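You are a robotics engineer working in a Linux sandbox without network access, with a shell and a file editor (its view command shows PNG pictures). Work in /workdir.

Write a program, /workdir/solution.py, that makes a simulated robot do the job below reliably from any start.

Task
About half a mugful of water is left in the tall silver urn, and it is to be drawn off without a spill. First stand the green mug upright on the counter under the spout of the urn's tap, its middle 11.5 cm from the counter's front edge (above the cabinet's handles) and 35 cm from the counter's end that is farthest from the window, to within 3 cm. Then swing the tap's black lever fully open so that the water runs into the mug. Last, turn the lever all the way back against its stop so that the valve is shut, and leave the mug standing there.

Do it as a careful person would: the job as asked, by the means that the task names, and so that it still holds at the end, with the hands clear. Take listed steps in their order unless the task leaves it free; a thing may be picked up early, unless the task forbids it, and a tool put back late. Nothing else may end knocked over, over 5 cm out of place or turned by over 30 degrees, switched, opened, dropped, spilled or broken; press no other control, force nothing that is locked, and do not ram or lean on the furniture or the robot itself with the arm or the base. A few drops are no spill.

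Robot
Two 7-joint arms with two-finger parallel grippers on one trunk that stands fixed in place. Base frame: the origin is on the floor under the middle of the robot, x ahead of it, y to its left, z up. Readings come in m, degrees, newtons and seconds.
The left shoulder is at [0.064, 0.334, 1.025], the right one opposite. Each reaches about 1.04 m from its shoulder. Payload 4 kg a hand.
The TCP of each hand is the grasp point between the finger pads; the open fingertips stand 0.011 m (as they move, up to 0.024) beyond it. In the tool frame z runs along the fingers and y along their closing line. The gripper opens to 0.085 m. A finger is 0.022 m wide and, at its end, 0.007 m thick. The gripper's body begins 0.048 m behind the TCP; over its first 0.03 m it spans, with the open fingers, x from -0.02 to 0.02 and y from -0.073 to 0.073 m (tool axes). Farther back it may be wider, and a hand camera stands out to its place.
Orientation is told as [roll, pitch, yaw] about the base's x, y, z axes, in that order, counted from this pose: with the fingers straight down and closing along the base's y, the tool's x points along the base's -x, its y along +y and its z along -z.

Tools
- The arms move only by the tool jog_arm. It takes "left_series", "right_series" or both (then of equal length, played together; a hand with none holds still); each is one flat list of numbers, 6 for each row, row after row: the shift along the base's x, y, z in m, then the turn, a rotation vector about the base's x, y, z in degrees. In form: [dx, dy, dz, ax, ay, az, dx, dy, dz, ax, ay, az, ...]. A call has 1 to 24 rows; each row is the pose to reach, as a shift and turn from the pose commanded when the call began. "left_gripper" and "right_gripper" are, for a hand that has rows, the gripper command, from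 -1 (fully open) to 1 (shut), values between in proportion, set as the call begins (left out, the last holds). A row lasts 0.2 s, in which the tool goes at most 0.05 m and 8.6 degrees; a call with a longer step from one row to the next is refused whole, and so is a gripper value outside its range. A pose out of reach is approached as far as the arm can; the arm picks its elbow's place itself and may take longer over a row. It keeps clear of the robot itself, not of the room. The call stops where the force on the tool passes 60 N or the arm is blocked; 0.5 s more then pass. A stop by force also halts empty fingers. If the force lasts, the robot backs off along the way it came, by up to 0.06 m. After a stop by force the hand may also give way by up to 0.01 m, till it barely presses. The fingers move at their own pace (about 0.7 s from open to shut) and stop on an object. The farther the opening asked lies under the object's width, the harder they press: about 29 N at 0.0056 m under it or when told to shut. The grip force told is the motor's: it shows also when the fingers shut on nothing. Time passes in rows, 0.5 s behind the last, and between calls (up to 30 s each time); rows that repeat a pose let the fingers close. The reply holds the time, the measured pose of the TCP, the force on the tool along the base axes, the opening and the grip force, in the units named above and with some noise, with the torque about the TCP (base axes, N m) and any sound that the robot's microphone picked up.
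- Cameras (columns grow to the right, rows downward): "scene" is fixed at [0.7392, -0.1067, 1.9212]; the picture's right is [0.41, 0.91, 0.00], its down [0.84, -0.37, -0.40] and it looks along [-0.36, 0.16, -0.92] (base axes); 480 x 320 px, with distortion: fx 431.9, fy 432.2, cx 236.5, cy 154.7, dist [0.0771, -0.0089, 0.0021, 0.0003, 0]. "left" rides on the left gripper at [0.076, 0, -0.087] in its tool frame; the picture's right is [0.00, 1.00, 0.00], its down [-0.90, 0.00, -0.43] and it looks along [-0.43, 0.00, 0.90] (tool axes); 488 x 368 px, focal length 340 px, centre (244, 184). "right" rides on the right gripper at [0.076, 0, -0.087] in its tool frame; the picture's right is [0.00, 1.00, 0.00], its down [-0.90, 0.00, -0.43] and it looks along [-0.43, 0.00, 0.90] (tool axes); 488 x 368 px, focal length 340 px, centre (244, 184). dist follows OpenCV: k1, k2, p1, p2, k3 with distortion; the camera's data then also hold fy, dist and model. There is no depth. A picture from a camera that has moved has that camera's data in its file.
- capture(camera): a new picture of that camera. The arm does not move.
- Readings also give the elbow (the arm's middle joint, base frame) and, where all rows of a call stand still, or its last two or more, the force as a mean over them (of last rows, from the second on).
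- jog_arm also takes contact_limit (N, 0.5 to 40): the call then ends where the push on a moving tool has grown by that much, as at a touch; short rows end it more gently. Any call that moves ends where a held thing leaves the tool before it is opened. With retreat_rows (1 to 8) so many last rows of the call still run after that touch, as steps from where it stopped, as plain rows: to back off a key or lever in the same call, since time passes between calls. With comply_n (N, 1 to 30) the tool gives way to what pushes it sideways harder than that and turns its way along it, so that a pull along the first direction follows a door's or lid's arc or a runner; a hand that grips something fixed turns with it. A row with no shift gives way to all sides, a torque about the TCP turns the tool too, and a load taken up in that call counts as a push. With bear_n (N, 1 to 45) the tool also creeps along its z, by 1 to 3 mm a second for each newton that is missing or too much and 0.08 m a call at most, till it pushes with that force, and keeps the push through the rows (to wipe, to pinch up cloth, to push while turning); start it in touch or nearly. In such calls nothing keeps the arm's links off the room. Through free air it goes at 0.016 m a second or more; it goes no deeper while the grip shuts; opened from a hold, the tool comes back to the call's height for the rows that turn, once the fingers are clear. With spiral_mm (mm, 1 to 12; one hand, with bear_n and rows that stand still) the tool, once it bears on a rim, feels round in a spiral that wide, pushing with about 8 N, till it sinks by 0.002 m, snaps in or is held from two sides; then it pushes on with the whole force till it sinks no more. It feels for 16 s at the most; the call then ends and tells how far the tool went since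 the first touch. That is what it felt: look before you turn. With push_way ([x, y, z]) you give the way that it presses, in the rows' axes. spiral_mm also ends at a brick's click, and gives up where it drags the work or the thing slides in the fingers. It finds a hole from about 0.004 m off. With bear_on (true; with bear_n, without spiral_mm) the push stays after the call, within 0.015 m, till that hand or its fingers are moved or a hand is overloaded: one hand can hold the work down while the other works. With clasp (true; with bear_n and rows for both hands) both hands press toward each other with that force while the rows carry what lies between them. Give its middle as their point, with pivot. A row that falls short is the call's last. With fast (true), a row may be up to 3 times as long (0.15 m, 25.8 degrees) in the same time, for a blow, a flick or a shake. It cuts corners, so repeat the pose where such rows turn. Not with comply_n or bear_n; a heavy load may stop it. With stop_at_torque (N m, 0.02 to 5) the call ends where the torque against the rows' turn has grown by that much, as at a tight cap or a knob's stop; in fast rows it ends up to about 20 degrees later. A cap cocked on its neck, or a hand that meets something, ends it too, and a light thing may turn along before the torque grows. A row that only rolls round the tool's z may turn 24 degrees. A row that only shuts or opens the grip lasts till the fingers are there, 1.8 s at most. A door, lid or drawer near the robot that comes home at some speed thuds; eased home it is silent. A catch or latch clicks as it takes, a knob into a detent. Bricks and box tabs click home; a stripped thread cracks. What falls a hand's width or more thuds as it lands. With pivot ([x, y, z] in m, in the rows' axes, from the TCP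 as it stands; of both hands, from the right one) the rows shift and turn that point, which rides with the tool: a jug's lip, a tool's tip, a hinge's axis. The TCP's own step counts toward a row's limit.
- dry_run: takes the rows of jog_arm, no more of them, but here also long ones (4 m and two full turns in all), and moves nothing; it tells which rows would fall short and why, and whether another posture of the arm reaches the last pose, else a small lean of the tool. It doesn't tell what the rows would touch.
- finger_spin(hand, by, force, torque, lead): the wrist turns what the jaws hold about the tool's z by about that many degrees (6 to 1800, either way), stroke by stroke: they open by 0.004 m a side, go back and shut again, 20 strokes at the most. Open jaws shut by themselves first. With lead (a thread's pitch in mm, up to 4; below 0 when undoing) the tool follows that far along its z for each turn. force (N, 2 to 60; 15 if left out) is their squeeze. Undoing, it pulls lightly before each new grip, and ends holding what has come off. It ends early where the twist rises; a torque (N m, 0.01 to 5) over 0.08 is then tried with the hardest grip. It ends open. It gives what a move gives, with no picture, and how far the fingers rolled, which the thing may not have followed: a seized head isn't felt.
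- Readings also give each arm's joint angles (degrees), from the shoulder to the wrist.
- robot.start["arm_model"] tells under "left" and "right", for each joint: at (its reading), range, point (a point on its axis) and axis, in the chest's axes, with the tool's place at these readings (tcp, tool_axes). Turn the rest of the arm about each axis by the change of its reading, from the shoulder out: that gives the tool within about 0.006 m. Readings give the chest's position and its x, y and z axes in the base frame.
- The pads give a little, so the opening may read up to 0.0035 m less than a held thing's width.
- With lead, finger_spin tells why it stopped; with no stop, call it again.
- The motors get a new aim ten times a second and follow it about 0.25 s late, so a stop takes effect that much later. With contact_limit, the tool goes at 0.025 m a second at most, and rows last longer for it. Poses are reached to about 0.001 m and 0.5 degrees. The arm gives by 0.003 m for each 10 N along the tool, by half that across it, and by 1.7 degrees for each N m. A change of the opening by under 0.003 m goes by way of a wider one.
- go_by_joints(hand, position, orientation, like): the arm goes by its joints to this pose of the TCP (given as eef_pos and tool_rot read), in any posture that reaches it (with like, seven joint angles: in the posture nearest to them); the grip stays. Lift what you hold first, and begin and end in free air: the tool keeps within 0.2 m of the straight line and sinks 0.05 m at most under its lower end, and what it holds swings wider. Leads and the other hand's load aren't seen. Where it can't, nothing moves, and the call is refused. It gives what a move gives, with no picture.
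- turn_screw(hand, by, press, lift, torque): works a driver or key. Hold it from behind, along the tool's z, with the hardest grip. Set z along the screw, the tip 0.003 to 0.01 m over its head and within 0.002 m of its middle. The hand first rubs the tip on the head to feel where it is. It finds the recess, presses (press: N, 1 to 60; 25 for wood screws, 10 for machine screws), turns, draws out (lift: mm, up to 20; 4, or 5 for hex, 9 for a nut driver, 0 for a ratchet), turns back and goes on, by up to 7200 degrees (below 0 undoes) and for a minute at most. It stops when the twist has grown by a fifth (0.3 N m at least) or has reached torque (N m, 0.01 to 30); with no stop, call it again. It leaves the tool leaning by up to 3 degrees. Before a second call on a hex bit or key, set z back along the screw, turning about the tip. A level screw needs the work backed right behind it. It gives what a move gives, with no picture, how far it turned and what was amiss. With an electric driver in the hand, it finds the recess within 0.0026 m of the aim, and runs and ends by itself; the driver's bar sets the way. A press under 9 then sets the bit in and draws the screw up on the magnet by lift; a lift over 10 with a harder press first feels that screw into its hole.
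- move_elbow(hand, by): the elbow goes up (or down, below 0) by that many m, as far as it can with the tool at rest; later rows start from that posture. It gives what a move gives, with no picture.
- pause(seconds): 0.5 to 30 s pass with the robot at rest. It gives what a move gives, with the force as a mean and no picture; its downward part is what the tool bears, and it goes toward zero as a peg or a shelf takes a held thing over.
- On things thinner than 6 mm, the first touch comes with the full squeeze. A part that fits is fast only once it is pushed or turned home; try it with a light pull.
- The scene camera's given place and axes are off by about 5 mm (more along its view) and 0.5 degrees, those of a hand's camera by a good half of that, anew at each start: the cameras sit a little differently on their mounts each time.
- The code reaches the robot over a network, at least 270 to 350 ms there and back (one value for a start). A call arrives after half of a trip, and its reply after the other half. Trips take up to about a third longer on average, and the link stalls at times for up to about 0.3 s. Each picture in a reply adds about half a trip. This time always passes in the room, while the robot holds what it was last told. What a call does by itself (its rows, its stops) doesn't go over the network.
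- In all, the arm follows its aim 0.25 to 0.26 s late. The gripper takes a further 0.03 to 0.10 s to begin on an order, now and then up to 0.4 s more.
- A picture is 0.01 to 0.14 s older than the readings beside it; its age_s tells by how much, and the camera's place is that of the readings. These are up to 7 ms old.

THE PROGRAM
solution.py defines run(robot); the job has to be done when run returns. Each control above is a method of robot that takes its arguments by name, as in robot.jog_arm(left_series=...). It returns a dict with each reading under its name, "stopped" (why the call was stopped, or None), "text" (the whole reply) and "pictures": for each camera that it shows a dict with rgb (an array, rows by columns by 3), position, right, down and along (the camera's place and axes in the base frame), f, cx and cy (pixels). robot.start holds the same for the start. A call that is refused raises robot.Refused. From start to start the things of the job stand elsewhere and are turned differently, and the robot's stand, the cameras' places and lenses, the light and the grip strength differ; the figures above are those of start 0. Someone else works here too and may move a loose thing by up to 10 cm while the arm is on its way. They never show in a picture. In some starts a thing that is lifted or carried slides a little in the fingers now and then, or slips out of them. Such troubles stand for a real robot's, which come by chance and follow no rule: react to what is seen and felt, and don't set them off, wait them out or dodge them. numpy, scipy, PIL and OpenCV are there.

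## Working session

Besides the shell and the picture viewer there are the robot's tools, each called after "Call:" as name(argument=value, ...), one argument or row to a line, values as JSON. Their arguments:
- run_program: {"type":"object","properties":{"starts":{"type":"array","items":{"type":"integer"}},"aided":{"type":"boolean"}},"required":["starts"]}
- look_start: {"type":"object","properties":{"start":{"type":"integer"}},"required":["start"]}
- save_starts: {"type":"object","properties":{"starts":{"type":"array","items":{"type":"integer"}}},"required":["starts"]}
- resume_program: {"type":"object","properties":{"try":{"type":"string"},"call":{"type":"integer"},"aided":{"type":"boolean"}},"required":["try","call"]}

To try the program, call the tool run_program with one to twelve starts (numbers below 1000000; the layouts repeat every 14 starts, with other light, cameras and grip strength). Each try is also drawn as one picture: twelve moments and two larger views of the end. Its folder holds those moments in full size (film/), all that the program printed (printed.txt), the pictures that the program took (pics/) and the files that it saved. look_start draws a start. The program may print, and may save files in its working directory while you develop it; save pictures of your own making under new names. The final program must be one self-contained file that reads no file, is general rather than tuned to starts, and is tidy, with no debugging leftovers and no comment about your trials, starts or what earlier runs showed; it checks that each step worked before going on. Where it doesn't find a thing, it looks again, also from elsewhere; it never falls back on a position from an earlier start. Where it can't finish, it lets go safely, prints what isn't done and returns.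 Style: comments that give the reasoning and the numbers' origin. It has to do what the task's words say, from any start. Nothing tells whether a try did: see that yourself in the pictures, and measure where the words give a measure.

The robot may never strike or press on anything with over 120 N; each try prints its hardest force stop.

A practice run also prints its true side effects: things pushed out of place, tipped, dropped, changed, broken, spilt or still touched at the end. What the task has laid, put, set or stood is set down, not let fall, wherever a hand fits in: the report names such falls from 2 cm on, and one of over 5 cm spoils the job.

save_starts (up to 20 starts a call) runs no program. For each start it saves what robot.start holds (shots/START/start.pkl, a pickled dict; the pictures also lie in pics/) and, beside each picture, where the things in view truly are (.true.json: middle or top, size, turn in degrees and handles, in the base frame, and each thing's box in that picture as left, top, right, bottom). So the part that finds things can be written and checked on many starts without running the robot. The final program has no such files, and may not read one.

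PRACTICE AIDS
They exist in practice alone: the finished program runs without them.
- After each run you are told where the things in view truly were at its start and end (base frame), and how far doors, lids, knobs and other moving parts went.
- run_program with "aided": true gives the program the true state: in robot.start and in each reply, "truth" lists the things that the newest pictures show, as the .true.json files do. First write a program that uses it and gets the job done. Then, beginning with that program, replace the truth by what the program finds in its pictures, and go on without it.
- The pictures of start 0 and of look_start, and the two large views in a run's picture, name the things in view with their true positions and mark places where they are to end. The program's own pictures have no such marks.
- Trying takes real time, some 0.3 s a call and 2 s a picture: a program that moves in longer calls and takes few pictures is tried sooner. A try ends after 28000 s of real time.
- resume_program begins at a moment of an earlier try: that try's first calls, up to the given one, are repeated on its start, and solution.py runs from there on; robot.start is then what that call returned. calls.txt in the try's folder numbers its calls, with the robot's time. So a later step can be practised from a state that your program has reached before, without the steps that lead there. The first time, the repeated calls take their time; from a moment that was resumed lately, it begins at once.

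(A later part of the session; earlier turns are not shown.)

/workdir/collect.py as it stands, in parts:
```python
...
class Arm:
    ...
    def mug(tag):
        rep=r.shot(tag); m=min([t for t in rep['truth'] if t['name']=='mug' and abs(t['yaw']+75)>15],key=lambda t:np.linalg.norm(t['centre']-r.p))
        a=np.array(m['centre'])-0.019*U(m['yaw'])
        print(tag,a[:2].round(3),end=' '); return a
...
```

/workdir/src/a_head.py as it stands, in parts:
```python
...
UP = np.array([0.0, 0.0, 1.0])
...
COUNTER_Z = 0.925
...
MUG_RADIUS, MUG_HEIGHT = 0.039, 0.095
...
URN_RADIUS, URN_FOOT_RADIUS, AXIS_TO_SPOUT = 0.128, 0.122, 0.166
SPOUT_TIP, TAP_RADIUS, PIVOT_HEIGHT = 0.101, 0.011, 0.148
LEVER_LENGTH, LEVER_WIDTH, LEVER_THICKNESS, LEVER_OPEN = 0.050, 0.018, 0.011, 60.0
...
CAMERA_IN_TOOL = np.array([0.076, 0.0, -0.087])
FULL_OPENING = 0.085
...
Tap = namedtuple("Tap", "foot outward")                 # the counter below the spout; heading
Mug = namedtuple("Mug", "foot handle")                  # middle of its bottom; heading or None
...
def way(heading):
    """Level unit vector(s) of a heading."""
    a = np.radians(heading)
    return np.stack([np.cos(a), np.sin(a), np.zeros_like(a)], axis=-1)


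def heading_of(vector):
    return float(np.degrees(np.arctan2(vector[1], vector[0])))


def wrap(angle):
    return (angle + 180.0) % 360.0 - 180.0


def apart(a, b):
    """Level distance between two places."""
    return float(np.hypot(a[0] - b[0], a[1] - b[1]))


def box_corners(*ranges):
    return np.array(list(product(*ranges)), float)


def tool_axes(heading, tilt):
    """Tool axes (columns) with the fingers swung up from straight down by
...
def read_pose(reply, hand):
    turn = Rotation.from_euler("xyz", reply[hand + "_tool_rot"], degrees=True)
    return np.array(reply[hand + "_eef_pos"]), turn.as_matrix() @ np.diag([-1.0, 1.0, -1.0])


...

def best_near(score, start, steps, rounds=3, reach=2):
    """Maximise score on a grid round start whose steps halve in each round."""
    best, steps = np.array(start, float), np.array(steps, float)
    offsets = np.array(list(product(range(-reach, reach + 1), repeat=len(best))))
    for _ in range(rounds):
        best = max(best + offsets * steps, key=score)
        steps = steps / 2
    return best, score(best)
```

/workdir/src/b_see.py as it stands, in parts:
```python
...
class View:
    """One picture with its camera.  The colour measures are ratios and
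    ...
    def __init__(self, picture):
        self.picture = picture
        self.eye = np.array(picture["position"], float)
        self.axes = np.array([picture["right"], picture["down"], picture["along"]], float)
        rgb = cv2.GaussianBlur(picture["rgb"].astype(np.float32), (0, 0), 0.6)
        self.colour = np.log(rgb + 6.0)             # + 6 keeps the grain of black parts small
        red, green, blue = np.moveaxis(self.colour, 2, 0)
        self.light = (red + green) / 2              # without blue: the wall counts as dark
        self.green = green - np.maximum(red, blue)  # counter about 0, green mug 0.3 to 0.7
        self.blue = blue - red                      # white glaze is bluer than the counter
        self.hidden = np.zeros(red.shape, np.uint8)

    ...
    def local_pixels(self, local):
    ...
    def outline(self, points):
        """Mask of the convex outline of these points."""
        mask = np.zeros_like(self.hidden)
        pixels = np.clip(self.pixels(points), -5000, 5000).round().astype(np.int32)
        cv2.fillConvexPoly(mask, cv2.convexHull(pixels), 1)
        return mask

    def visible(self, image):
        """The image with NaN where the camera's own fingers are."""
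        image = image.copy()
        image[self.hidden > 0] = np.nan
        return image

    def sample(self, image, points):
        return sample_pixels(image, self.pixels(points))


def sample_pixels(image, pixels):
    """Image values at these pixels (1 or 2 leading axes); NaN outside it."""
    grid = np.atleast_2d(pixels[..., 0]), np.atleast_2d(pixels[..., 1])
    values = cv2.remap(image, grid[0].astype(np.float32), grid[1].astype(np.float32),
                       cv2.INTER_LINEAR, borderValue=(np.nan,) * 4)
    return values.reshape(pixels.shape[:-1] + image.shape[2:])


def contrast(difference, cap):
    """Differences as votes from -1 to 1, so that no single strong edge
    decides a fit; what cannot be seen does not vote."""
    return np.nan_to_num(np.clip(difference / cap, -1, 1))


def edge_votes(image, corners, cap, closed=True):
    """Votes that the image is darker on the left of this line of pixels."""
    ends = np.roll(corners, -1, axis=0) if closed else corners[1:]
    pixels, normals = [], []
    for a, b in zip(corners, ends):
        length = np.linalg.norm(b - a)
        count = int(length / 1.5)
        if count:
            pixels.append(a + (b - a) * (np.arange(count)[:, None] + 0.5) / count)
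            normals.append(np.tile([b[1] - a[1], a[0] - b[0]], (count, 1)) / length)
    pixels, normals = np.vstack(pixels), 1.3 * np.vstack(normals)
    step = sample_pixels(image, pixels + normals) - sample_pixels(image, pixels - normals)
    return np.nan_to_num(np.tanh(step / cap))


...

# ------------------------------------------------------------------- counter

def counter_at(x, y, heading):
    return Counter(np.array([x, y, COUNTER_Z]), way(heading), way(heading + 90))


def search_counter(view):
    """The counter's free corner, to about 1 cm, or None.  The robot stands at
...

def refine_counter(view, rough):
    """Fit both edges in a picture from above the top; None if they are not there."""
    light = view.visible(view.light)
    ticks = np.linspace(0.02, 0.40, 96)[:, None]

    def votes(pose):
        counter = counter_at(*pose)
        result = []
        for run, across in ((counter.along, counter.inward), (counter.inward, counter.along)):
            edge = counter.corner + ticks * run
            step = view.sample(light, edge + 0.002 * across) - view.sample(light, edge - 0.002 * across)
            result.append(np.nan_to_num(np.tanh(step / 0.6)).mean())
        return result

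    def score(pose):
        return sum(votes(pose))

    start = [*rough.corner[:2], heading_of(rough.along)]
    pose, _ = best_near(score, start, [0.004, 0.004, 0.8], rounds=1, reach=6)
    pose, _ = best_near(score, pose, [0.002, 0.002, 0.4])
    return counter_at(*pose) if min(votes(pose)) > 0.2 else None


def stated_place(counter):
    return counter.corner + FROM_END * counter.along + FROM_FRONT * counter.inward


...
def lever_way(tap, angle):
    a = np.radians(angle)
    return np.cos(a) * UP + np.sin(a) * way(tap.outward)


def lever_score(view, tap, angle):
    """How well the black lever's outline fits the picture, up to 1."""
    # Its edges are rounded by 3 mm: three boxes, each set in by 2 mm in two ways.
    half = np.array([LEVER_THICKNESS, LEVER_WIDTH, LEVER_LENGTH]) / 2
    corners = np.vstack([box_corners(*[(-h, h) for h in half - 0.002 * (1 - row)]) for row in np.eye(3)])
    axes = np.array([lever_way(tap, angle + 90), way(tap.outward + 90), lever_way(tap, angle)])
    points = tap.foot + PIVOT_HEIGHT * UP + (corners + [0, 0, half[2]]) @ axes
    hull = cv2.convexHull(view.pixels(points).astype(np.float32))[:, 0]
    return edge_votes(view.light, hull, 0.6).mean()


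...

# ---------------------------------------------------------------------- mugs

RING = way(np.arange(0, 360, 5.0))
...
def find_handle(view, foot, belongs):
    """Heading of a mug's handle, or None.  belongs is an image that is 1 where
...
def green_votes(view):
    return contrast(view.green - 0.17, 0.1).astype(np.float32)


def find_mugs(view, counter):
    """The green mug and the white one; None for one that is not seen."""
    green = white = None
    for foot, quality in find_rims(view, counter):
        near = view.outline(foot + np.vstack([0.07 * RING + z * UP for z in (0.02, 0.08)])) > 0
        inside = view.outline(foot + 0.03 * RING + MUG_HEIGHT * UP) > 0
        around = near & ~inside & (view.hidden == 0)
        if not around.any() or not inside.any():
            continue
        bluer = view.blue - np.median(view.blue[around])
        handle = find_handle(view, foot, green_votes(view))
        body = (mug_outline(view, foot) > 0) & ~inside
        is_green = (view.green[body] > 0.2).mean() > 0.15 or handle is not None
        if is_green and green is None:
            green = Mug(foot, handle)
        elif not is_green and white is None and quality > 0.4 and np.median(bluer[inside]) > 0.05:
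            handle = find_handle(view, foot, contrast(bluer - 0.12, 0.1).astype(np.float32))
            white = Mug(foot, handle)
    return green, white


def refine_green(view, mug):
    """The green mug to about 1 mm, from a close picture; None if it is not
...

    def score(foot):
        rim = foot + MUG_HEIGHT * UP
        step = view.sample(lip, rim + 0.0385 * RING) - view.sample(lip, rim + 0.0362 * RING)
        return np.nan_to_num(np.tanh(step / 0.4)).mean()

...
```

View /workdir/v/w.png

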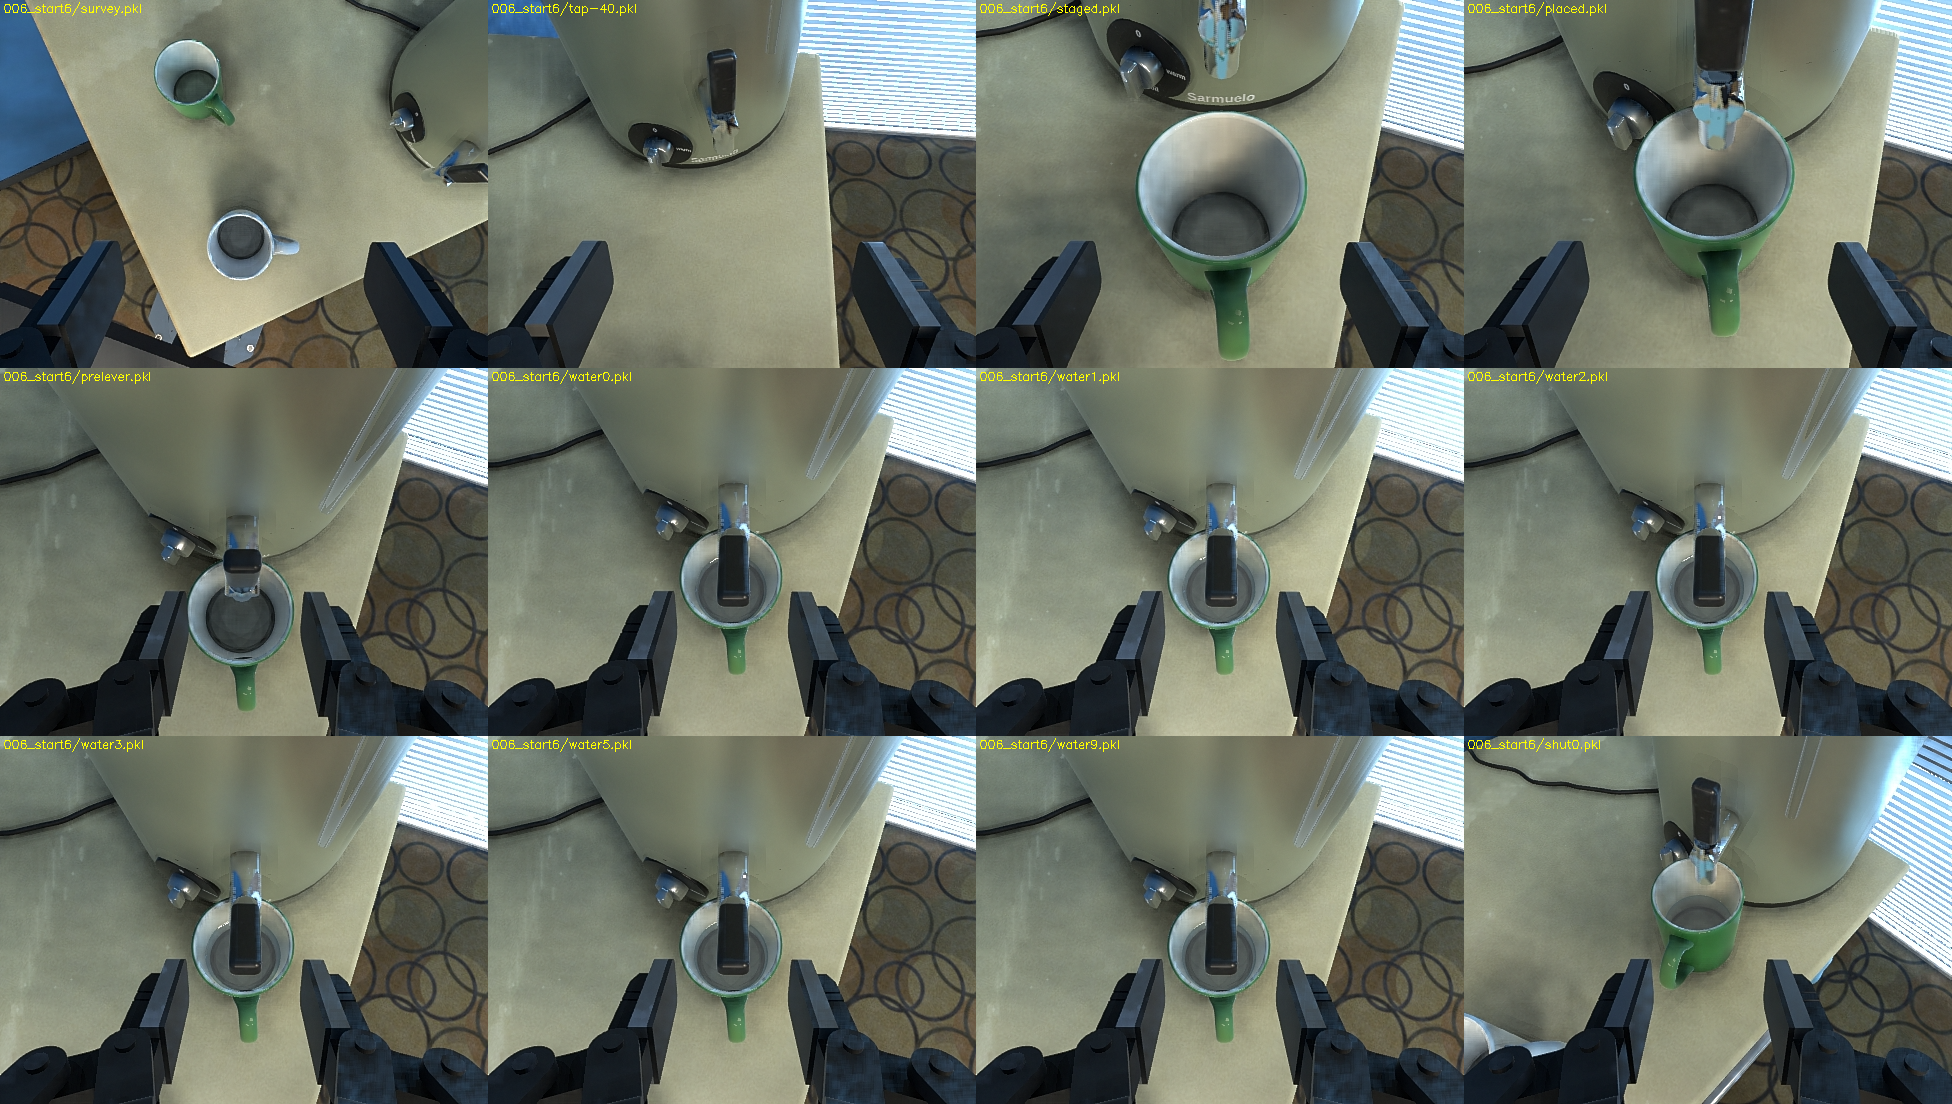

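```bash
cd /workdir; python - <<'E'
s=open('src/a_head.py').read()
i=s.index('def best_near')
s=s[:i]+'''def best_near(score, start, steps, reach=2):
    """The pose with the best score on a grid of these steps round start."""
    offsets = np.array(list(product(range(-reach, reach + 1), repeat=len(start))))
    return max(np.array(start, float) + offsets * steps, key=score)


def fit(score, start, steps, reach):
    """Best pose and its score(pose, slack), from coarse to fine.  An edge may
    at first be missed by a slack of 4 times the final one, so that the coarse
    grid does not step over it."""
    pose = best_near(lambda at: score(at, 4), start, steps, reach)
    for slack, finer in ((2, 2), (1, 4), (1, 8)):
        pose = best_near(lambda at: score(at, slack), pose, np.array(steps) / finer)
    return pose, score(pose, 1)


'''
open('src/a_head.py','w').write(s)

s=open('src/b_see.py').read()
i=s.index('def edge_votes'); j=s.index('# ------------------------------------------------------------------- counter')
s=s[:i]+'''def edge_score(image, line, cap, slack):
    """Mean vote that the image is darker on the left of this line of pixels."""
    pixels, normals = [], []
    for a, b in zip(line, line[1:]):
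        length = np.linalg.norm(b - a)
        count = int(length / 1.5)
        if count:
            pixels.append(a + (b - a) * (np.arange(count)[:, None] + 0.5) / count)
            normals.append(np.tile([b[1] - a[1], a[0] - b[0]], (count, 1)) / length)
    pixels, normals = np.vstack(pixels), 1.3 * slack * np.vstack(normals)
    step = sample_pixels(image, pixels + normals) - sample_pixels(image, pixels - normals)
    return np.nan_to_num(np.tanh(step / cap)).mean()


class HandCamera:
    """The right hand's camera.  Its given place is off by about 3 mm, which is
    all the room that the open fingers have beside a mug.  So it is corrected
    by where the fingers appear in its own pictures."""

    def __init__(self, start):
        self.turn = View(start["pictures"]["right"]).axes @ read_pose(start, "right")[1]
        self.place = CAMERA_IN_TOOL

    def local(self, points, place):
        """Points of the tool in the camera's axes."""
        return (points - place) @ self.turn.T

    def calibrate(self, pictures):
        """Fit the outlines of the open fingertips; False if they are not seen.
        In the mean of several pictures the background blurs, but they do not."""
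        views = [View(picture) for picture in pictures]
        warm = np.mean([view.light - 0.5 * view.blue for view in views], axis=0)  # they are blue-black
        # Round the pad's inner face, whose corners have a radius of 5 mm, then across its end.
        tip = np.array([[-11, 0, -12], [-11, 0, 6], [-10.3, 0, 8.5], [-8.5, 0, 10.3], [-6, 0, 11],
                        [6, 0, 11], [8.3, 0, 10.4], [10.1, 0, 8.8], [10.1, 7, 8.8]]) / 1000
        tip[:, 1] += FULL_OPENING / 2

        def score(place, slack):
            return [edge_score(warm, views[0].local_pixels(self.local(line, place)), 1.0, slack)
                    for line in (tip, tip[::-1] * [1, -1, 1])]

        place, _ = fit(lambda *trial: sum(score(*trial)), CAMERA_IN_TOOL, [0.002] * 3, reach=7)
        if min(score(place, 1)) < 0.25:
            return False
        self.place = place
        return True

    def view(self, picture, position, gap):
        """The picture taken with the TCP at this position and this opening."""
        view = View(picture)
        view.eye = position - self.local(np.zeros(3), self.place) @ view.axes
        tips = 0.012 + 0.013 * np.sqrt(max(0.0, 1 - gap / FULL_OPENING))  # they advance in closing
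        for side in (1, -1):
            pad = box_corners((-0.012, 0.012), (gap / 2 - 0.001, gap / 2 + 0.015), (-0.03, tips))
            knuckle = box_corners((-0.021, 0.021), (min(gap / 2, 0.03), 0.075), (-0.05, tips - 0.034))
            for part in (pad, knuckle):
                local = self.local(part * [1, side, 1], self.place)
                view.hidden |= view.outline(view.eye + local @ view.axes)
        return view


'''+s[j:]
i=s.index('def refine_counter'); j=s.index('def stated_place')
s=s[:i]+'''def refine_counter(view, rough):
    """Fit both edges in a picture from above the top; None if they are not there."""
    light = view.visible(view.light)
    ticks = np.linspace(0.02, 0.40, 96)[:, None]

    def scores(pose, slack):
        counter = counter_at(*pose)
        for run, across in ((counter.along, counter.inward), (counter.inward, counter.along)):
            edge, aside = counter.corner + ticks * run, 0.002 * slack * across
            step = view.sample(light, edge + aside) - view.sample(light, edge - aside)
            yield np.nan_to_num(np.tanh(step / 0.6)).mean()

    pose, _ = fit(lambda *trial: sum(scores(*trial)),
                  [*rough.corner[:2], heading_of(rough.along)], [0.005, 0.005, 1.0], reach=5)
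    return counter_at(*pose) if min(scores(pose, 1)) > 0.2 else None


'''+s[j:]
i=s.index('def lever_score'); j=s.index('# ---------------------------------------------------------------------- mugs')
s=s[:i]+'''def lever_score(view, tap, angle, slack):
    """How well the black lever's outline fits the picture, up to 1."""
    # Its edges are rounded by 3 mm: three boxes, each set in by 2 mm in two ways.
    half = np.array([LEVER_THICKNESS, LEVER_WIDTH, LEVER_LENGTH]) / 2
    corners = np.vstack([box_corners(*[(-h, h) for h in half - 0.002 * (1 - row)]) for row in np.eye(3)])
    axes = np.array([lever_way(tap, angle + 90), way(tap.outward + 90), lever_way(tap, angle)])
    points = tap.foot + PIVOT_HEIGHT * UP + (corners + [0, 0, half[2]]) @ axes
    hull = cv2.convexHull(view.pixels(points).astype(np.float32))[:, 0]
    return edge_score(view.light, np.vstack([hull, hull[:1]]), 0.6, slack)


def find_outward(views, foot, guess):
    """Heading from the urn's axis to the spout, from the urn's black foot ring."""
    def score(pose, slack):
        ring = way(pose[0] + np.linspace(-60, 60, 81))
        edge = foot - AXIS_TO_SPOUT * way(pose[0]) + (URN_FOOT_RADIUS + pose[1]) * ring
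        return np.mean([contrast(view.sample(view.light, edge + 0.006 * slack * ring)
                                 - view.sample(view.light, edge + 0.005 * UP), 1.0) for view in views])

    pose = max(((guess + turn, 0.0) for turn in range(-60, 61)), key=lambda at: score(at, 1))
    pose, quality = fit(score, pose, [1.0, 0.001], reach=2)
    return pose[0], quality


def find_tap(views, counter):
    """The tap, from pictures of its upright lever from two sides, or None.
    The spout is over the mug's place, so it is sought within 8 cm of that."""
    ticks = np.arange(-0.08, 0.08, 0.002)
    feet = stated_place(counter) + ticks[:, None, None] * way(0) + ticks[None, :, None] * way(90)
    dark = np.zeros(feet.shape[:2])
    for view in views:
        aside = 0.014 * view.axes[0]
        for height in np.linspace(0.008, LEVER_LENGTH - 0.005, 6):
            middle = feet + (PIVOT_HEIGHT + height) * UP
            beside = np.minimum(view.sample(view.light, middle + aside),
                                view.sample(view.light, middle - aside))
            dark += contrast(beside - view.sample(view.light, middle), 1.0)
    foot = feet[np.unravel_index(dark.argmax(), dark.shape)]
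    outward = heading_of(-counter.along)

    def score(place, slack):
        tap = Tap(np.append(place, COUNTER_Z), outward)
        return np.mean([lever_score(view, tap, 0, slack) for view in views])

    for _ in range(2):                              # the two fits each need the other's result
        place, lever = fit(score, foot[:2], [0.002] * 2, reach=6)
        foot = np.append(place, COUNTER_Z)
        outward, ring = find_outward(views, foot, outward)
    return Tap(foot, outward) if min(lever, ring) > 0.25 else None


def lever_angle(view, tap):
    """The lever's angle from upright, or None if it is not seen."""
    pose, quality = fit(lambda angle, slack: lever_score(view, tap, angle[0], slack), [30], [2], reach=20)
    return pose[0] if quality > 0.2 else None


'''+s[j:]
i=s.index('    def score(foot):\n        rim = foot + MUG_HEIGHT * UP')
s=s[:i]+'''    def score(foot, slack):
        edge = foot + MUG_HEIGHT * UP + (MUG_RADIUS - 0.0016) * RING    # the green is 1.6 mm wide
        step = view.sample(lip, edge + 0.0011 * RING) - view.sample(lip, edge - 0.0011 * slack * RING)
        return np.nan_to_num(np.tanh(step / 0.4)).mean()

    foot, quality = fit(score, mug.foot, [0.002] * 3, reach=4)
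    if quality < 0.2 or abs(foot[2] - COUNTER_Z) > 0.008:
        return None
    handle = find_handle(view, foot, green_votes(view))
    return Mug(np.array([*foot[:2], COUNTER_Z]), mug.handle if handle is None else handle)


'''
open('src/b_see.py','w').write(s)
E
cat > ev.py <<'E'
import pickle,glob,time,sys,os
exec(open('src/a_head.py').read()+open('src/b_see.py').read())
np.set_printoptions(precision=1,suppress=True,linewidth=200)
def L(d,n):
    return pickle.load(open(f'{d}/{n}.pkl','rb'))
def truth(rep):
    T=rep['truth']; ms=[Mug(np.array([*t['centre'][:2],COUNTER_Z])-0.019*way(t['yaw']),t['yaw']) for t in T if t['name']=='mug']
    g=[m for m in ms if abs(m.handle+75)>12]; w=[m for m in ms if abs(m.handle+75)<=12]
    return (g+[None])[0],(w+[None])[0]
def err(m,t): return None if m is None else ((m.foot-t.foot)[:2]*1000, None if m.handle is None else round(wrap(m.handle-t.handle)))
def hv(cam,st,pic,gap=0.0853):
    p,R=read_pose(st,'right'); off=np.array(st['pictures']['right']['position'])-p-R@CAMERA_IN_TOOL
    v=View(pic); Rn=v.axes.T@cam.turn
    return cam.view(pic,v.eye-off-Rn@CAMERA_IN_TOOL,gap)
def load(d,names=('survey','tap-5','tap-45','far','near','near2','around')):
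    st=L(d,'start'); cam=HandCamera(st); P={n:L(d,n)['pictures']['right'] for n in names}
    q=cam.calibrate([st['pictures']['right'],P['survey'],P['tap-5'],P['tap-45']])
    ctr=np.array([t for t in st['truth'] if t['name']=='tea counter'][0]['top']); corner=ctr+[-0.3338,-0.0758,0]; piv=ctr+[0.0237,-0.2602,0]
    return st,cam,q,{n:hv(cam,st,p) for n,p in P.items()},corner,piv
if __name__=='__main__':
  for d in sorted(glob.glob('runs/007*')+glob.glob('runs/008*')):
    t0=time.time(); st,cam,q,V,corner,piv=load(d)
    print(d,'cal',(cam.place-CAMERA_IN_TOOL)*1000,q,end='')
    sv=View(st['pictures']['scene']); c0=search_counter(sv)
    c=refine_counter(V['survey'],c0)
    print('  counter',round(heading_of(c.along),1),'place uv',(stated_place(c)-stated_place(counter_at(*corner[:2],-45)))@np.array([c.along,c.inward]).T*1000)
    tap=find_tap([V['tap-5'],V['tap-45']],c); print('  tap',tap and ((tap.foot-piv)*1000,tap.outward,round(find_outward([V['tap-5'],V['tap-45']],tap.foot,150)[1],2),[round(lever_score(V[n],tap,0,1),2) for n in ('tap-5','tap-45')],lever_angle(V['tap-5'],tap),lever_angle(V['tap-45'],tap)))
    G,W=truth(L(d,'survey'))
    g,w=find_mugs(V['survey'],c); print('  ',err(g,G),err(w,W),end=' | ')
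    for n in ('far','near2','around'):
        G,_=truth(L(d,n)); r=refine_green(V[n],G._replace(foot=np.array([*(G.foot[:2]+0.003),COUNTER_Z]),handle=None))
        print(n,err(r,G),end=' ')
    print('  time',round(time.time()-t0,1))
E
python ev.py | sed 's/array//g;s/np.float64//g;s/np.float32//g'
python - <<'E'
import pickle,numpy as np
m=pickle.load(open('/workdir/shots/0/start.pkl','rb'))['arm_model']['right']
for p in m['point']: print(((np.array(p)-m['tcp'])@np.array(m['tool_axes']).T).round(3))
print(m['range'])
E
```

```text
runs/007_start11 cal [-1.5  0.   4. ] True  counter -44.5 place uv [5.6 9.1]
  tap (([-0.3, -0.4,  0. ]), (155.12500000000003), (0.61), [(0.38), (0.36)], (-0.25), (0.0))
   (([-1.3,  2.2]), 3) (([-1.4, -0.2]), 3) | far (([ 0. , -1.5]), 1) near2 (([ 0. , -0.8]), 0) around (([0.8, 0. ]), None)   time 2.1
runs/007_start12 cal [-3.3 -2.3  3.8] True  counter -44.9 place uv [ 6.6 10.6]
  tap (([ 0.9, -0.4,  0. ]), (155.12500000000003), (0.65), [(0.38), (0.42)], (0.75), (0.25))
   (([0.4, 0.1]), 1) (([-0.2,  0.1]), -57) | far (([-0.5, -1.5]), 1) near2 (([ 0., -1.]), 1) around (([ 0.8, -0.5]), None)   time 2.2
runs/007_start18 cal [-1.8  1.   8. ] True  counter -45.0 place uv [3.1 6.1]
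  tap (([-2.2, -0.4,  0. ]), (155.375), (0.47), [(0.37), (0.32)], (-0.5), (-1.5))
   (([-2.3, -2.1]), 1) (([-4.7, -0.6]), 5) | far (([-1. , -2.5]), 1) near2 (([-0.2, -1.5]), 1) around (([ 0.5, -1. ]), None)   time 2.2
runs/007_start2 cal [ 0.3 -2.8 -4. ] True  counter -44.2 place uv [ 6.1 11.7]
  tap (([-0.2, -0.6,  0. ]), (155.25), (0.53), [(0.37), (0.36)], (0.5), (-1.0))
   (([2.3, 3. ]), -1) (([0.6, 0.7]), 3) | far (([-0.3, -0.5]), 1) near2 (([0.3, 0. ]), 1) around (([1.3, 0.5]), None)   time 2.2
runs/007_start27 cal [-1.8 -1.   0.5] True  counter -44.8 place uv [2.8 7.1]
  tap (([-3.,  0.,  0.]), (155.375), (0.57), [(0.35), (0.36)], (-0.5), (-2.5))
   (([ 1. , -1.4]), -3) (([-5.5,  0.2]), 5) | far (([-1.5, -1.8]), 1) near2 (([-0.8, -1. ]), 1) around (([ 0.5, -0.5]), None)   time 2.2
runs/007_start5 cal [-1.8  1.5  3.8] True  counter -45.0 place uv [3.6 8. ]
  tap (([-2.3, -0.4,  0. ]), (155.5), (0.58), [(0.39), (0.39)], (-1.5), (-1.5))
   (([-1.1,  1.3]), 1) (([-4.2, -0.5]), 5) | far (([-0.7, -2. ]), 1) near2 (([ 0. , -1.3]), 1) around (([ 1. , -0.8]), None)   time 2.3
runs/007_start7 cal [ 3.3 -2.  -6. ] True  counter -45.0 place uv [4.2 7.2]
  tap (([-1.6,  2.1,  0. ]), (154.375), (0.51), [(0.32), (0.43)], (-2.5), (-1.0))
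   (([-0.4,  1.2]), 1) (([-3.8,  1.2]), 5) | far (([-0.5, -1.5]), 1) near2 (([ 0.2, -1. ]), 1) around (([ 1. , -0.5]), None)   time 2.3
runs/007_start9 cal [ 1.3 -2.3 -1.5] True  counter -44.9 place uv [5.8 8.4]
  tap (([-0.1, -0.6,  0. ]), (155.12500000000003), (0.49), [(0.34), (0.39)], (0.25), (-0.5))
   (([0.5, 1.2]), 1) (([-1.5,  0. ]), 3) | far (([-1.3, -1.5]), 1) near2 (([-0.5, -0.8]), -1) around (([1.8, 0.8]), None)   time 2.3
runs/008_start10 cal [-2.5  0.8  3.3] True  counter -45.0 place uv [4.5 5.8]
  tap (([-2.9, -0.3,  0. ]), (155.5), (0.51), [(0.39), (0.35)], (-1.25), (-2.5))
   (([-2.2, -1.9]), 1) (([-4.3,  0.8]), 3) | far (([-0.8, -3. ]), 1) near2 (([ 0. , -1.5]), 1) around (([ 1.5, -0.8]), None)   time 2.2
runs/008_start13 cal [0.3 1.5 1.5] True  counter -44.9 place uv [ 4.8 10.7]
  tap (([0.8, 0.4, 0. ]), (155.25000000000003), (0.56), [(0.41), (0.42)], (0.0), (-1.0))
   (([0.5, 2.9]), 1) (([-1.1,  3.8]), 3) | far (([-0.3, -1. ]), 1) near2 (([-0.2, -0.8]), 1) around (([ 0.2, -0.8]), None)   time 2.3
runs/008_start4 cal [ 0.8  4.  -6.7] True  counter -45.1 place uv [3.9 8.3]
  tap (([-2.5, -0.7,  0. ]), (155.375), (0.53), [(0.43), (0.36)], (-1.0), (-1.5))
   (([ 0.6, -1. ]), -1) (([-2.2,  0.8]), 3) | far (([-0.5, -3. ]), 1) near2 (([ 0.5, -1.3]), -1) around (([ 1. , -0.8]), None)   time 2.2
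runs/008_start8 cal [2.  4.  3.5] True  counter -44.8 place uv [4.2 8.1]
  tap (([-1.6, -0.2,  0. ]), (155.625), (0.53), [(0.41), (0.4)], (0.25), (-1.5))
   (([-3.1,  1.2]), 1) (([-3.5,  0.7]), 3) | far (([-1.8, -2. ]), 1) near2 (([-0.8, -0.8]), -1) around (([ 0.5, -0.3]), None)   time 2.0
[ 0.257 -0.127  0.336]
[ 0.253 -0.131  0.208]
[ 0.254 -0.142 -0.002]
[ 0.262 -0.143 -0.212]
[ 0.089 -0.047 -0.277]
[-0.    -0.    -0.309]
[-0.     0.    -0.142]
[[-175.0, 175.0], [-126.0, 126.0], [-175.0, 175.0], [2.0, 145.0], [-175.0, 175.0], [-117.0, 117.0], [-175.0, 175.0]]
```

```bash
cd /workdir; cat > t.py <<'E'
exec(open('ev.py').read().split("if __name__")[0])
ims=[]
for d in ['runs/007_start11','runs/008_start8','runs/007_start12']:
    st,cam,q,V,corner,piv=load(d)
    c=refine_counter(V['survey'],search_counter(View(st['pictures']['scene']))); ref=counter_at(*corner[:2],-45)
    for n,(u0,v0) in (('survey',(-0.04,-0.04)),('tap-45',(0.3,-0.04))):
        t=np.arange(0,0.12,0.0003); g=ref.corner+(u0+t)[None,:,None]*ref.along+(v0+t)[:,None,None]*ref.inward
        im=np.nan_to_num(V[n].sample(V[n].picture['rgb'].astype(np.float32),g)).astype(np.uint8).copy()
        def px(p): return tuple(int(x) for x in (((p-ref.corner)@ref.along-u0)/0.0003,((p-ref.corner)@ref.inward-v0)/0.0003))
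        for k,col in ((ref,(255,0,0)),(c,(0,255,0))):
            cv2.line(im,px(k.corner),px(k.corner+0.5*k.along),col,1); cv2.line(im,px(k.corner),px(k.corner+0.5*k.inward),col,1)
        ims.append(im)
cv2.imwrite('v/a.png',np.vstack([np.hstack(ims[0::2]),np.hstack(ims[1::2])])[...,::-1])
E
python t.py
```

```text
(no output)
```

View /workdir/v/a.png

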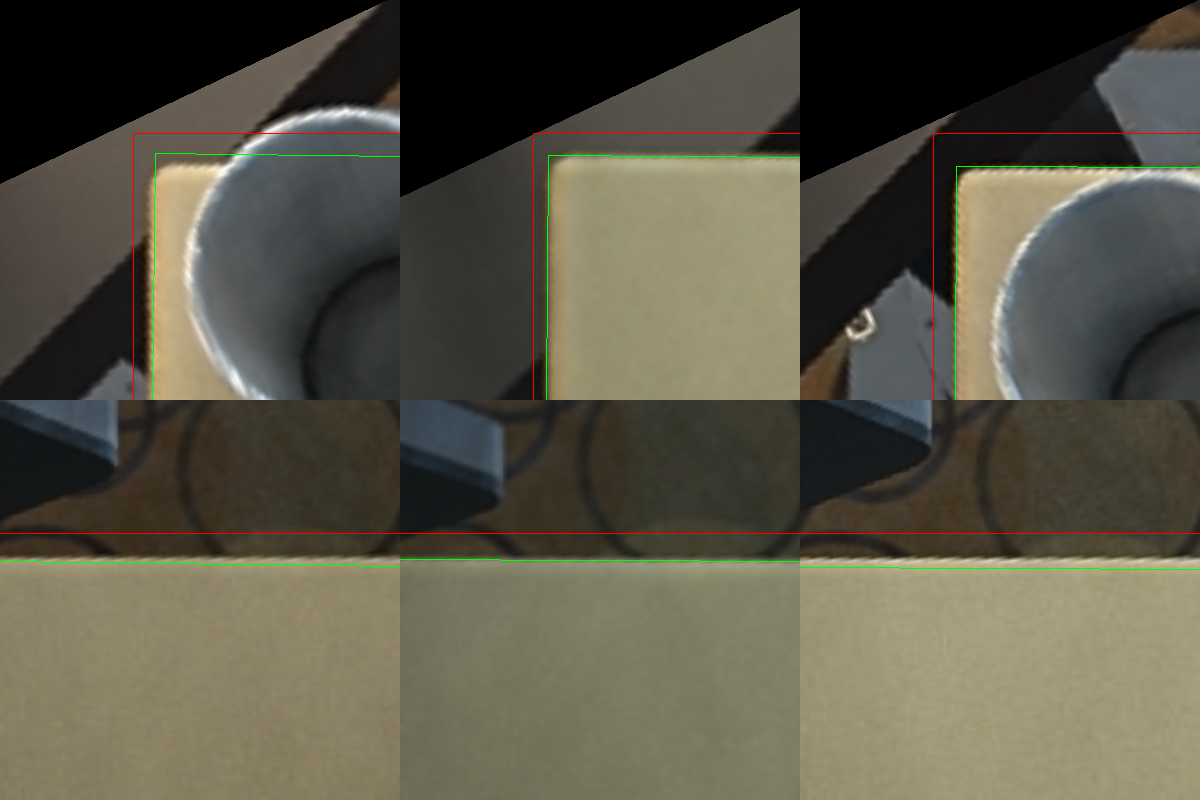

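```bash
cd /workdir; python - <<'E'
s=open('src/b_see.py').read()
old=s[s.index("        elif not is_green and white is None"):s.index("    return green, white")]
s=s.replace(old,'''        elif not is_green and white is None and quality > 0.6 and np.median(bluer[inside]) > 0.05:
            lighter = view.light - np.median(view.light[around])
            glaze = np.minimum(contrast(bluer - 0.12, 0.1), contrast(lighter + 0.6, 0.1))
            white = Mug(foot, find_handle(view, foot, glaze.astype(np.float32)))
''')
i=s.index("        return np.nan_to_num(np.tanh(step / 0.4)).mean()"); 
s=s[:i]+'''        return np.nansum(np.tanh(step / 0.4)) / max(np.isfinite(step).sum(), len(RING) / 3)

    foot, quality = fit(score, mug.foot, [0.002] * 3, reach=4)
    if quality < 0.45 or abs(foot[2] - COUNTER_Z) > 0.008:
        return None
    handle = find_handle(view, foot, green_votes(view))
    return Mug(np.array([*foot[:2], COUNTER_Z]), mug.handle if handle is None else handle)


'''
open('src/b_see.py','w').write(s)
E
cat > src/c_plan.py <<'E'
# ------------------------------------------------------------------ planning

# A way to hold the mug: the tool's tilt, the TCP's height on the mug, and how
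# far the mug is lifted.  Held steeply, the hand passes over the other mug, but
# its camera would meet the lever.  Held at 52 degrees, the camera stays 14 mm
# from the lever and the palm 7 mm over the handle.  The mug is carried low, so
# that it stays upright if it slips; under the spout it is barely lifted.
Hold = namedtuple("Hold", "tilt height lift")
CARRY, SLIDE = Hold(35.0, 0.073, 0.012), Hold(52.0, 0.081, 0.0015)

# All within radius of the level line from a to b, from the counter up to top.
Prism = namedtuple("Prism", "a b radius top")

RIGHT_SHOULDER = np.array([0.064, -0.334, 1.025])
LEAST_ROOM = 0.004                                  # twice the error of a close look


def filled(spacing, *ranges):
    """Points throughout a box."""
    return box_corners(*[np.linspace(a, b, int(np.ceil((b - a) / spacing)) + 1) for a, b in ranges])


def hand_shape():
    """Points of the open hand in the tool frame, from the robot's data sheet and its pictures."""
    half = np.vstack([
        filled(0.012, (-0.011, 0.011), (0.0425, 0.055), (-0.033, 0.012)),   # finger
        filled(0.014, (-0.020, 0.020), (0.035, 0.073), (-0.090, -0.033)),   # knuckle
        filled(0.014, (-0.020, 0.020), (0.0, 0.035), (-0.083, -0.048)),     # palm
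        filled(0.014, (-0.056, -0.030), (0.0, 0.015), (-0.120, -0.083)),    # box under it
        filled(0.017, (0.066, 0.100), (0.0, 0.017), (-0.115, -0.083)),      # camera
        filled(0.040, (-0.040, 0.080), (0.0, 0.040), (-0.170, -0.100)),     # body
        filled(0.060, (-0.060, 0.060), (0.0, 0.060), (-0.350, -0.170))])    # wrist
    return np.unique(np.vstack([half, half * [1, -1, 1]]), axis=0)


HAND = hand_shape()


def hand_pose(foot, heading, hold):
    return foot + hold.height * UP, tool_axes(heading, hold.tilt)


def hand_points(foot, heading, hold, backs=(0.0,)):
    """The hand at a mug, and drawn back from it by these distances."""
    position, axes = hand_pose(foot, heading, hold)
    return np.vstack([position + (HAND - [0, 0, back]) @ axes.T for back in backs])


def mug_points(mug):
    handle = np.linspace(MUG_RADIUS, HANDLE_REACH, 5)[:, None] * way(mug.handle)
    aside = HANDLE_WIDTH / 2 * way(mug.handle + 90)
    return mug.foot + np.vstack([MUG_RADIUS * RING[::3], handle + aside, handle - aside])


def handle_prism(mug):
    if mug.handle is None:                          # not seen: it may be anywhere round the mug
        return Prism(mug.foot, mug.foot, HANDLE_REACH, HANDLE_TOP)
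    end = mug.foot + (HANDLE_REACH - HANDLE_WIDTH / 2) * way(mug.handle)
    return Prism(mug.foot, end, HANDLE_WIDTH / 2, HANDLE_TOP)


def mug_prisms(mug):
    return [Prism(mug.foot, mug.foot, MUG_RADIUS, MUG_HEIGHT), handle_prism(mug)]


def urn_prisms(tap):
    """The urn, and its heat dial, 27 degrees round from the tap."""
    axis = tap.foot - AXIS_TO_SPOUT * way(tap.outward)
    dial = axis + 0.135 * way(tap.outward - 27)
    return [Prism(axis, axis, URN_RADIUS, 0.6), Prism(dial, dial, 0.02, 0.075)]


def tap_prisms(tap):
    root = tap.foot - (AXIS_TO_SPOUT - URN_RADIUS) * way(tap.outward)
    return [Prism(tap.foot, root, TAP_RADIUS, PIVOT_HEIGHT + LEVER_LENGTH)]


def crowding(points, prisms):
    """Sum of 1 / distance from these points to each prism; infinite if one is too near."""
    total = 0.0
    for prism in prisms:
        line, offset = (prism.b - prism.a)[:2], points[:, :2] - prism.a[:2]
        share = np.clip(offset @ line / max(line @ line, 1e-9), 0, 1)
        beside = np.hypot(*(offset - share[:, None] * line).T) - prism.radius
        above = points[:, 2] - COUNTER_Z - prism.top
        room = np.hypot(np.maximum(beside, 0), np.maximum(above, 0)).min()
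        if room < LEAST_ROOM:
            return np.inf
        total += 1 / room
    return total


def plan_move(mug, goal, hold, counter, tap, white):
    """A way to bring the mug to goal, with its handle as nearly outward as may
    be: the stations (foot, hand's heading) from grip to release, or None."""
    for_mug = urn_prisms(tap) + (mug_prisms(white) if white else [])
    for_hand = for_mug + tap_prisms(tap)
    if hold is CARRY:                               # lifted, the mug does not fit under the spout
        for_mug = for_hand

    def grips(foot, prisms):
        """Cost of each heading for coming or going there.  The wrist bends to
        75 degrees aside of the line from the shoulder."""
        ahead = heading_of(foot - RIGHT_SHOULDER)
        backs = (0.0, 0.01, 0.02, 0.04, 0.07, 0.11)
        costs = {ahead + turn: crowding(hand_points(foot, ahead + turn, hold, backs), prisms)
                 + (turn / 15) ** 2 for turn in range(-75, 76, 5)}
        return [(heading, cost) for heading, cost in costs.items() if np.isfinite(cost)]

    def ends_cost(pick, drop):
        """A handle 30 degrees off outward is as bad as passing a thing by 1 cm."""
        left = Mug(goal, mug.handle + drop[0] - pick[0])
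        return pick[1] + drop[1] + crowding(mug_points(left), for_mug) + (
            wrap(left.handle - tap.outward) / 3) ** 2

    def route_cost(stations):
        """A detour of 10 cm is as bad as passing a thing by 3 cm."""
        steps = [(a[0] + share * (b[0] - a[0]), a[1] + share * (b[1] - a[1]))
                 for a, b in zip(stations, stations[1:])
                 for share in np.linspace(0, 1, int(apart(a[0], b[0]) / 0.015 + abs(b[1] - a[1]) / 15) + 2)]
        cost = 330 * sum(apart(a[0], b[0]) for a, b in zip(stations, stations[1:]))
        cost += crowding(np.vstack([mug_points(Mug(foot, mug.handle + heading - stations[0][1]))
                                    for foot, heading in steps]), for_mug)
        if np.isfinite(cost):
            cost += crowding(np.vstack([hand_points(*step, hold) for step in steps]), for_hand)
        return cost

    # A bend may lie where the mug is well on the counter and short of the urn's side and its cord.
    bends = [counter.corner + u * counter.along + v * counter.inward
             for u in np.arange(0.06, FROM_END - 0.04, 0.03) for v in np.arange(0.06, 0.43, 0.03)]
    ends = sorted((ends_cost(pick, drop), pick[0], drop[0]) for pick, drop in
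                  product(grips(mug.foot, for_hand + [handle_prism(mug)]), grips(goal, for_hand)))
    for cost, pick, drop in ends[:40:4]:
        routes = [[(mug.foot, pick), (goal, drop)]]
        if hold is CARRY:
            routes += [[(mug.foot, pick), (bend, pick + share * (drop - pick)), (goal, drop)]
                       for bend in bends for share in (0.2, 0.5, 0.8)]
        route = min(routes, key=route_cost)
        if np.isfinite(cost + route_cost(route)):
            return route
    return None


E
cat > t.py <<'E'
exec(open('ev.py').read().split("if __name__")[0]); exec(open('src/c_plan.py').read())
np.set_printoptions(precision=3)
def room(points,prisms):
    global LEAST_ROOM
    k=LEAST_ROOM; LEAST_ROOM=1e-6; r=[round(1000/crowding(points,[p])) for p in prisms]; LEAST_ROOM=k; return r
print(len(HAND))
for i in range(14):
    st=L(f'shots/{i}','start'); G,W=truth(st)
    ctr=np.array([t for t in st['truth'] if t['name']=='tea counter'][0]['top']); c=counter_at(*(ctr+[-0.325,-0.074,0])[:2],-45); tap=Tap(ctr+[0.0237,-0.2602,0],155.)
    uv=lambda p:((p-c.corner)@np.array([c.along,c.inward]).T)
    goal=tap.foot+0.016*(stated_place(c)-tap.foot)/apart(stated_place(c),tap.foot); stage=tap.foot+0.06*way(155.)
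    t0=time.time(); r=plan_move(G,stage,CARRY,c,tap,W); t1=time.time()-t0
    m=Mug(stage,G.handle+r[-1][1]-r[0][1]); r2=plan_move(m,goal,SLIDE,c,tap,W)
    print(i,'G',uv(G.foot),'W',uv(W.foot),[(uv(f),round(h)) for f,h in r[1:-1]],round(r[0][1]),round(r[-1][1]),'handle',round(wrap(m.handle)),'slide',r2 and [round(h) for f,h in r2],round(t1,1))
    P=mug_prisms(W)+urn_prisms(tap)+tap_prisms(tap); B=(0,.01,.02,.04,.07)
    print('     pick',room(hand_points(G.foot,r[0][1],CARRY,B),P[:2]+[handle_prism(G)]),'drop',room(hand_points(stage,r[-1][1],CARRY,B),P),room(mug_points(m),P),'slide',r2 and (room(hand_points(stage,r2[0][1],SLIDE,B),P[:2]+[handle_prism(m)]),room(hand_points(goal,r2[1][1],SLIDE,B),P[2:])))
E
python t.py | sed 's/array//g;s/np.float64//g'
```

```text
552Traceback (most recent call last):
  File "/workdir/t.py", line 8, in <module>
    st=L(f'shots/{i}','start'); G,W=truth(st)
                                    ~~~~~^^^^
  File "<string>", line 7, in truth
KeyError: 'truth'
```

```bash
cd /workdir; python - <<'E'
s=open('t.py').read()
s=s.replace("st=L(f'shots/{i}','start');","import json; st={'truth':json.load(open(f'shots/{i}/pics/000_scene.true.json'))['things']};")
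open('t.py','w').write(s)
E
python t.py | sed 's/array//g;s/np.float64//g'
```

```text
552
0 G [0.062 0.348] W [0.08  0.169] [(([0.18, 0.33]), 52)] 69 -18 handle 158 slide [-8, -11] 1.8
     pick [49, 80, 13] drop [117, 93, 62, 77, 15] [155, 117, 59, 63, 10] slide ([108, 77, 7], [30, 37, 15])
1 G [0.135 0.371] W [0.08  0.166] [(([0.21, 0.3 ]), 50)] 67 -20 handle 158 slide [-10, -13] 2.0
     pick [87, 108, 13] drop [113, 94, 63, 75, 15] [154, 116, 59, 63, 10] slide ([105, 75, 7], [32, 35, 15])
2 G [0.064 0.282] W [0.08 0.05] [(([0.21, 0.21]), 51)] 69 -20 handle 156 slide [-15, -13] 2.5
     pick [90, 113, 13] drop [98, 92, 63, 75, 15] [130, 113, 59, 63, 10] slide ([50, 55, 7], [32, 35, 15])
3 G [0.11  0.283] W [0.138 0.132] [(([0.24, 0.27]), 57)] 74 -15 handle 156 slide [-10, -8] 1.4
     pick [27, 59, 13] drop [63, 48, 62, 79, 15] [85, 47, 59, 63, 10] slide ([46, 31, 7], [28, 39, 15])
4 G [0.066 0.313] W [0.119 0.132] [(([0.21, 0.3 ]), 47)] 64 -20 handle 160 slide [-10, -13] 1.6
     pick [53, 84, 13] drop [82, 56, 63, 75, 15] [107, 69, 59, 63, 10] slide ([61, 42, 7], [31, 36, 15])
5 G [0.07  0.323] W [0.116 0.132] [(([0.21, 0.3 ]), 50)] 67 -20 handle 158 slide [-10, -13] 1.7
     pick [60, 90, 13] drop [84, 58, 63, 75, 15] [107, 69, 59, 63, 10] slide ([64, 44, 7], [32, 35, 15])
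6 G [0.172 0.346] W [0.143 0.132] [(([0.27, 0.24]), 24)] 65 -18 handle 162 slide [-8, -11] 1.3
     pick [86, 105, 13] drop [61, 41, 62, 77, 15] [87, 49, 59, 63, 10] slide ([44, 28, 7], [30, 37, 15])
7 G [0.131 0.354] W [0.153 0.131] [(([0.27, 0.24]), 27)] 68 -15 handle 162 slide [-10, -13] 1.2
     pick [85, 108, 13] drop [50, 39, 62, 79, 15] [77, 40, 59, 63, 10] slide ([35, 24, 7], [32, 35, 15])
8 G [0.146 0.374] W [0.08  0.173] [(([0.21, 0.3 ]), 49)] 66 -20 handle 159 slide [-10, -13] 1.7
     pick [84, 108, 13] drop [116, 94, 63, 75, 15] [159, 121, 59, 63, 10] slide ([108, 77, 7], [32, 35, 15])
9 G [0.112 0.366] W [0.167 0.131] [(([0.27, 0.24]), 44)] 60 -20 handle 165 slide [-15, -18] 0.9
     pick [97, 125, 13] drop [41, 29, 63, 75, 15] [70, 35, 59, 63, 10] slide ([24, 20, 7], [36, 32, 15])
10 G [0.215 0.345] W [0.158 0.132] [(([0.27, 0.24]), 44)] 60 -20 handle 165 slide [-15, -18] 1.1
     pick [88, 108, 13] drop [49, 32, 63, 75, 15] [77, 41, 59, 63, 10] slide ([31, 25, 7], [36, 32, 15])
11 G [0.094 0.25 ] W [0.08  0.064] [(([0.21, 0.21]), 49)] 66 -20 handle 158 slide [-10, -13] 2.2
     pick [60, 92, 13] drop [95, 87, 63, 75, 15] [129, 108, 59, 63, 10] slide ([53, 52, 7], [32, 35, 15])
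12 G [0.075 0.381] W [0.08  0.078] [(([0.21, 0.24]), 50)] 67 -18 handle 160 slide [-13, -16] 2.5
     pick [134, 164, 13] drop [94, 83, 62, 77, 15] [130, 104, 59, 63, 10] slide ([53, 51, 7], [34, 34, 15])
13 G [0.095 0.337] W [0.131 0.132] [(([0.24, 0.27]), 54)] 71 -15 handle 159 slide [-10, -13] 1.7
     pick [71, 101, 13] drop [69, 52, 62, 79, 15] [94, 56, 59, 63, 10] slide ([52, 35, 7], [32, 35, 15])
```

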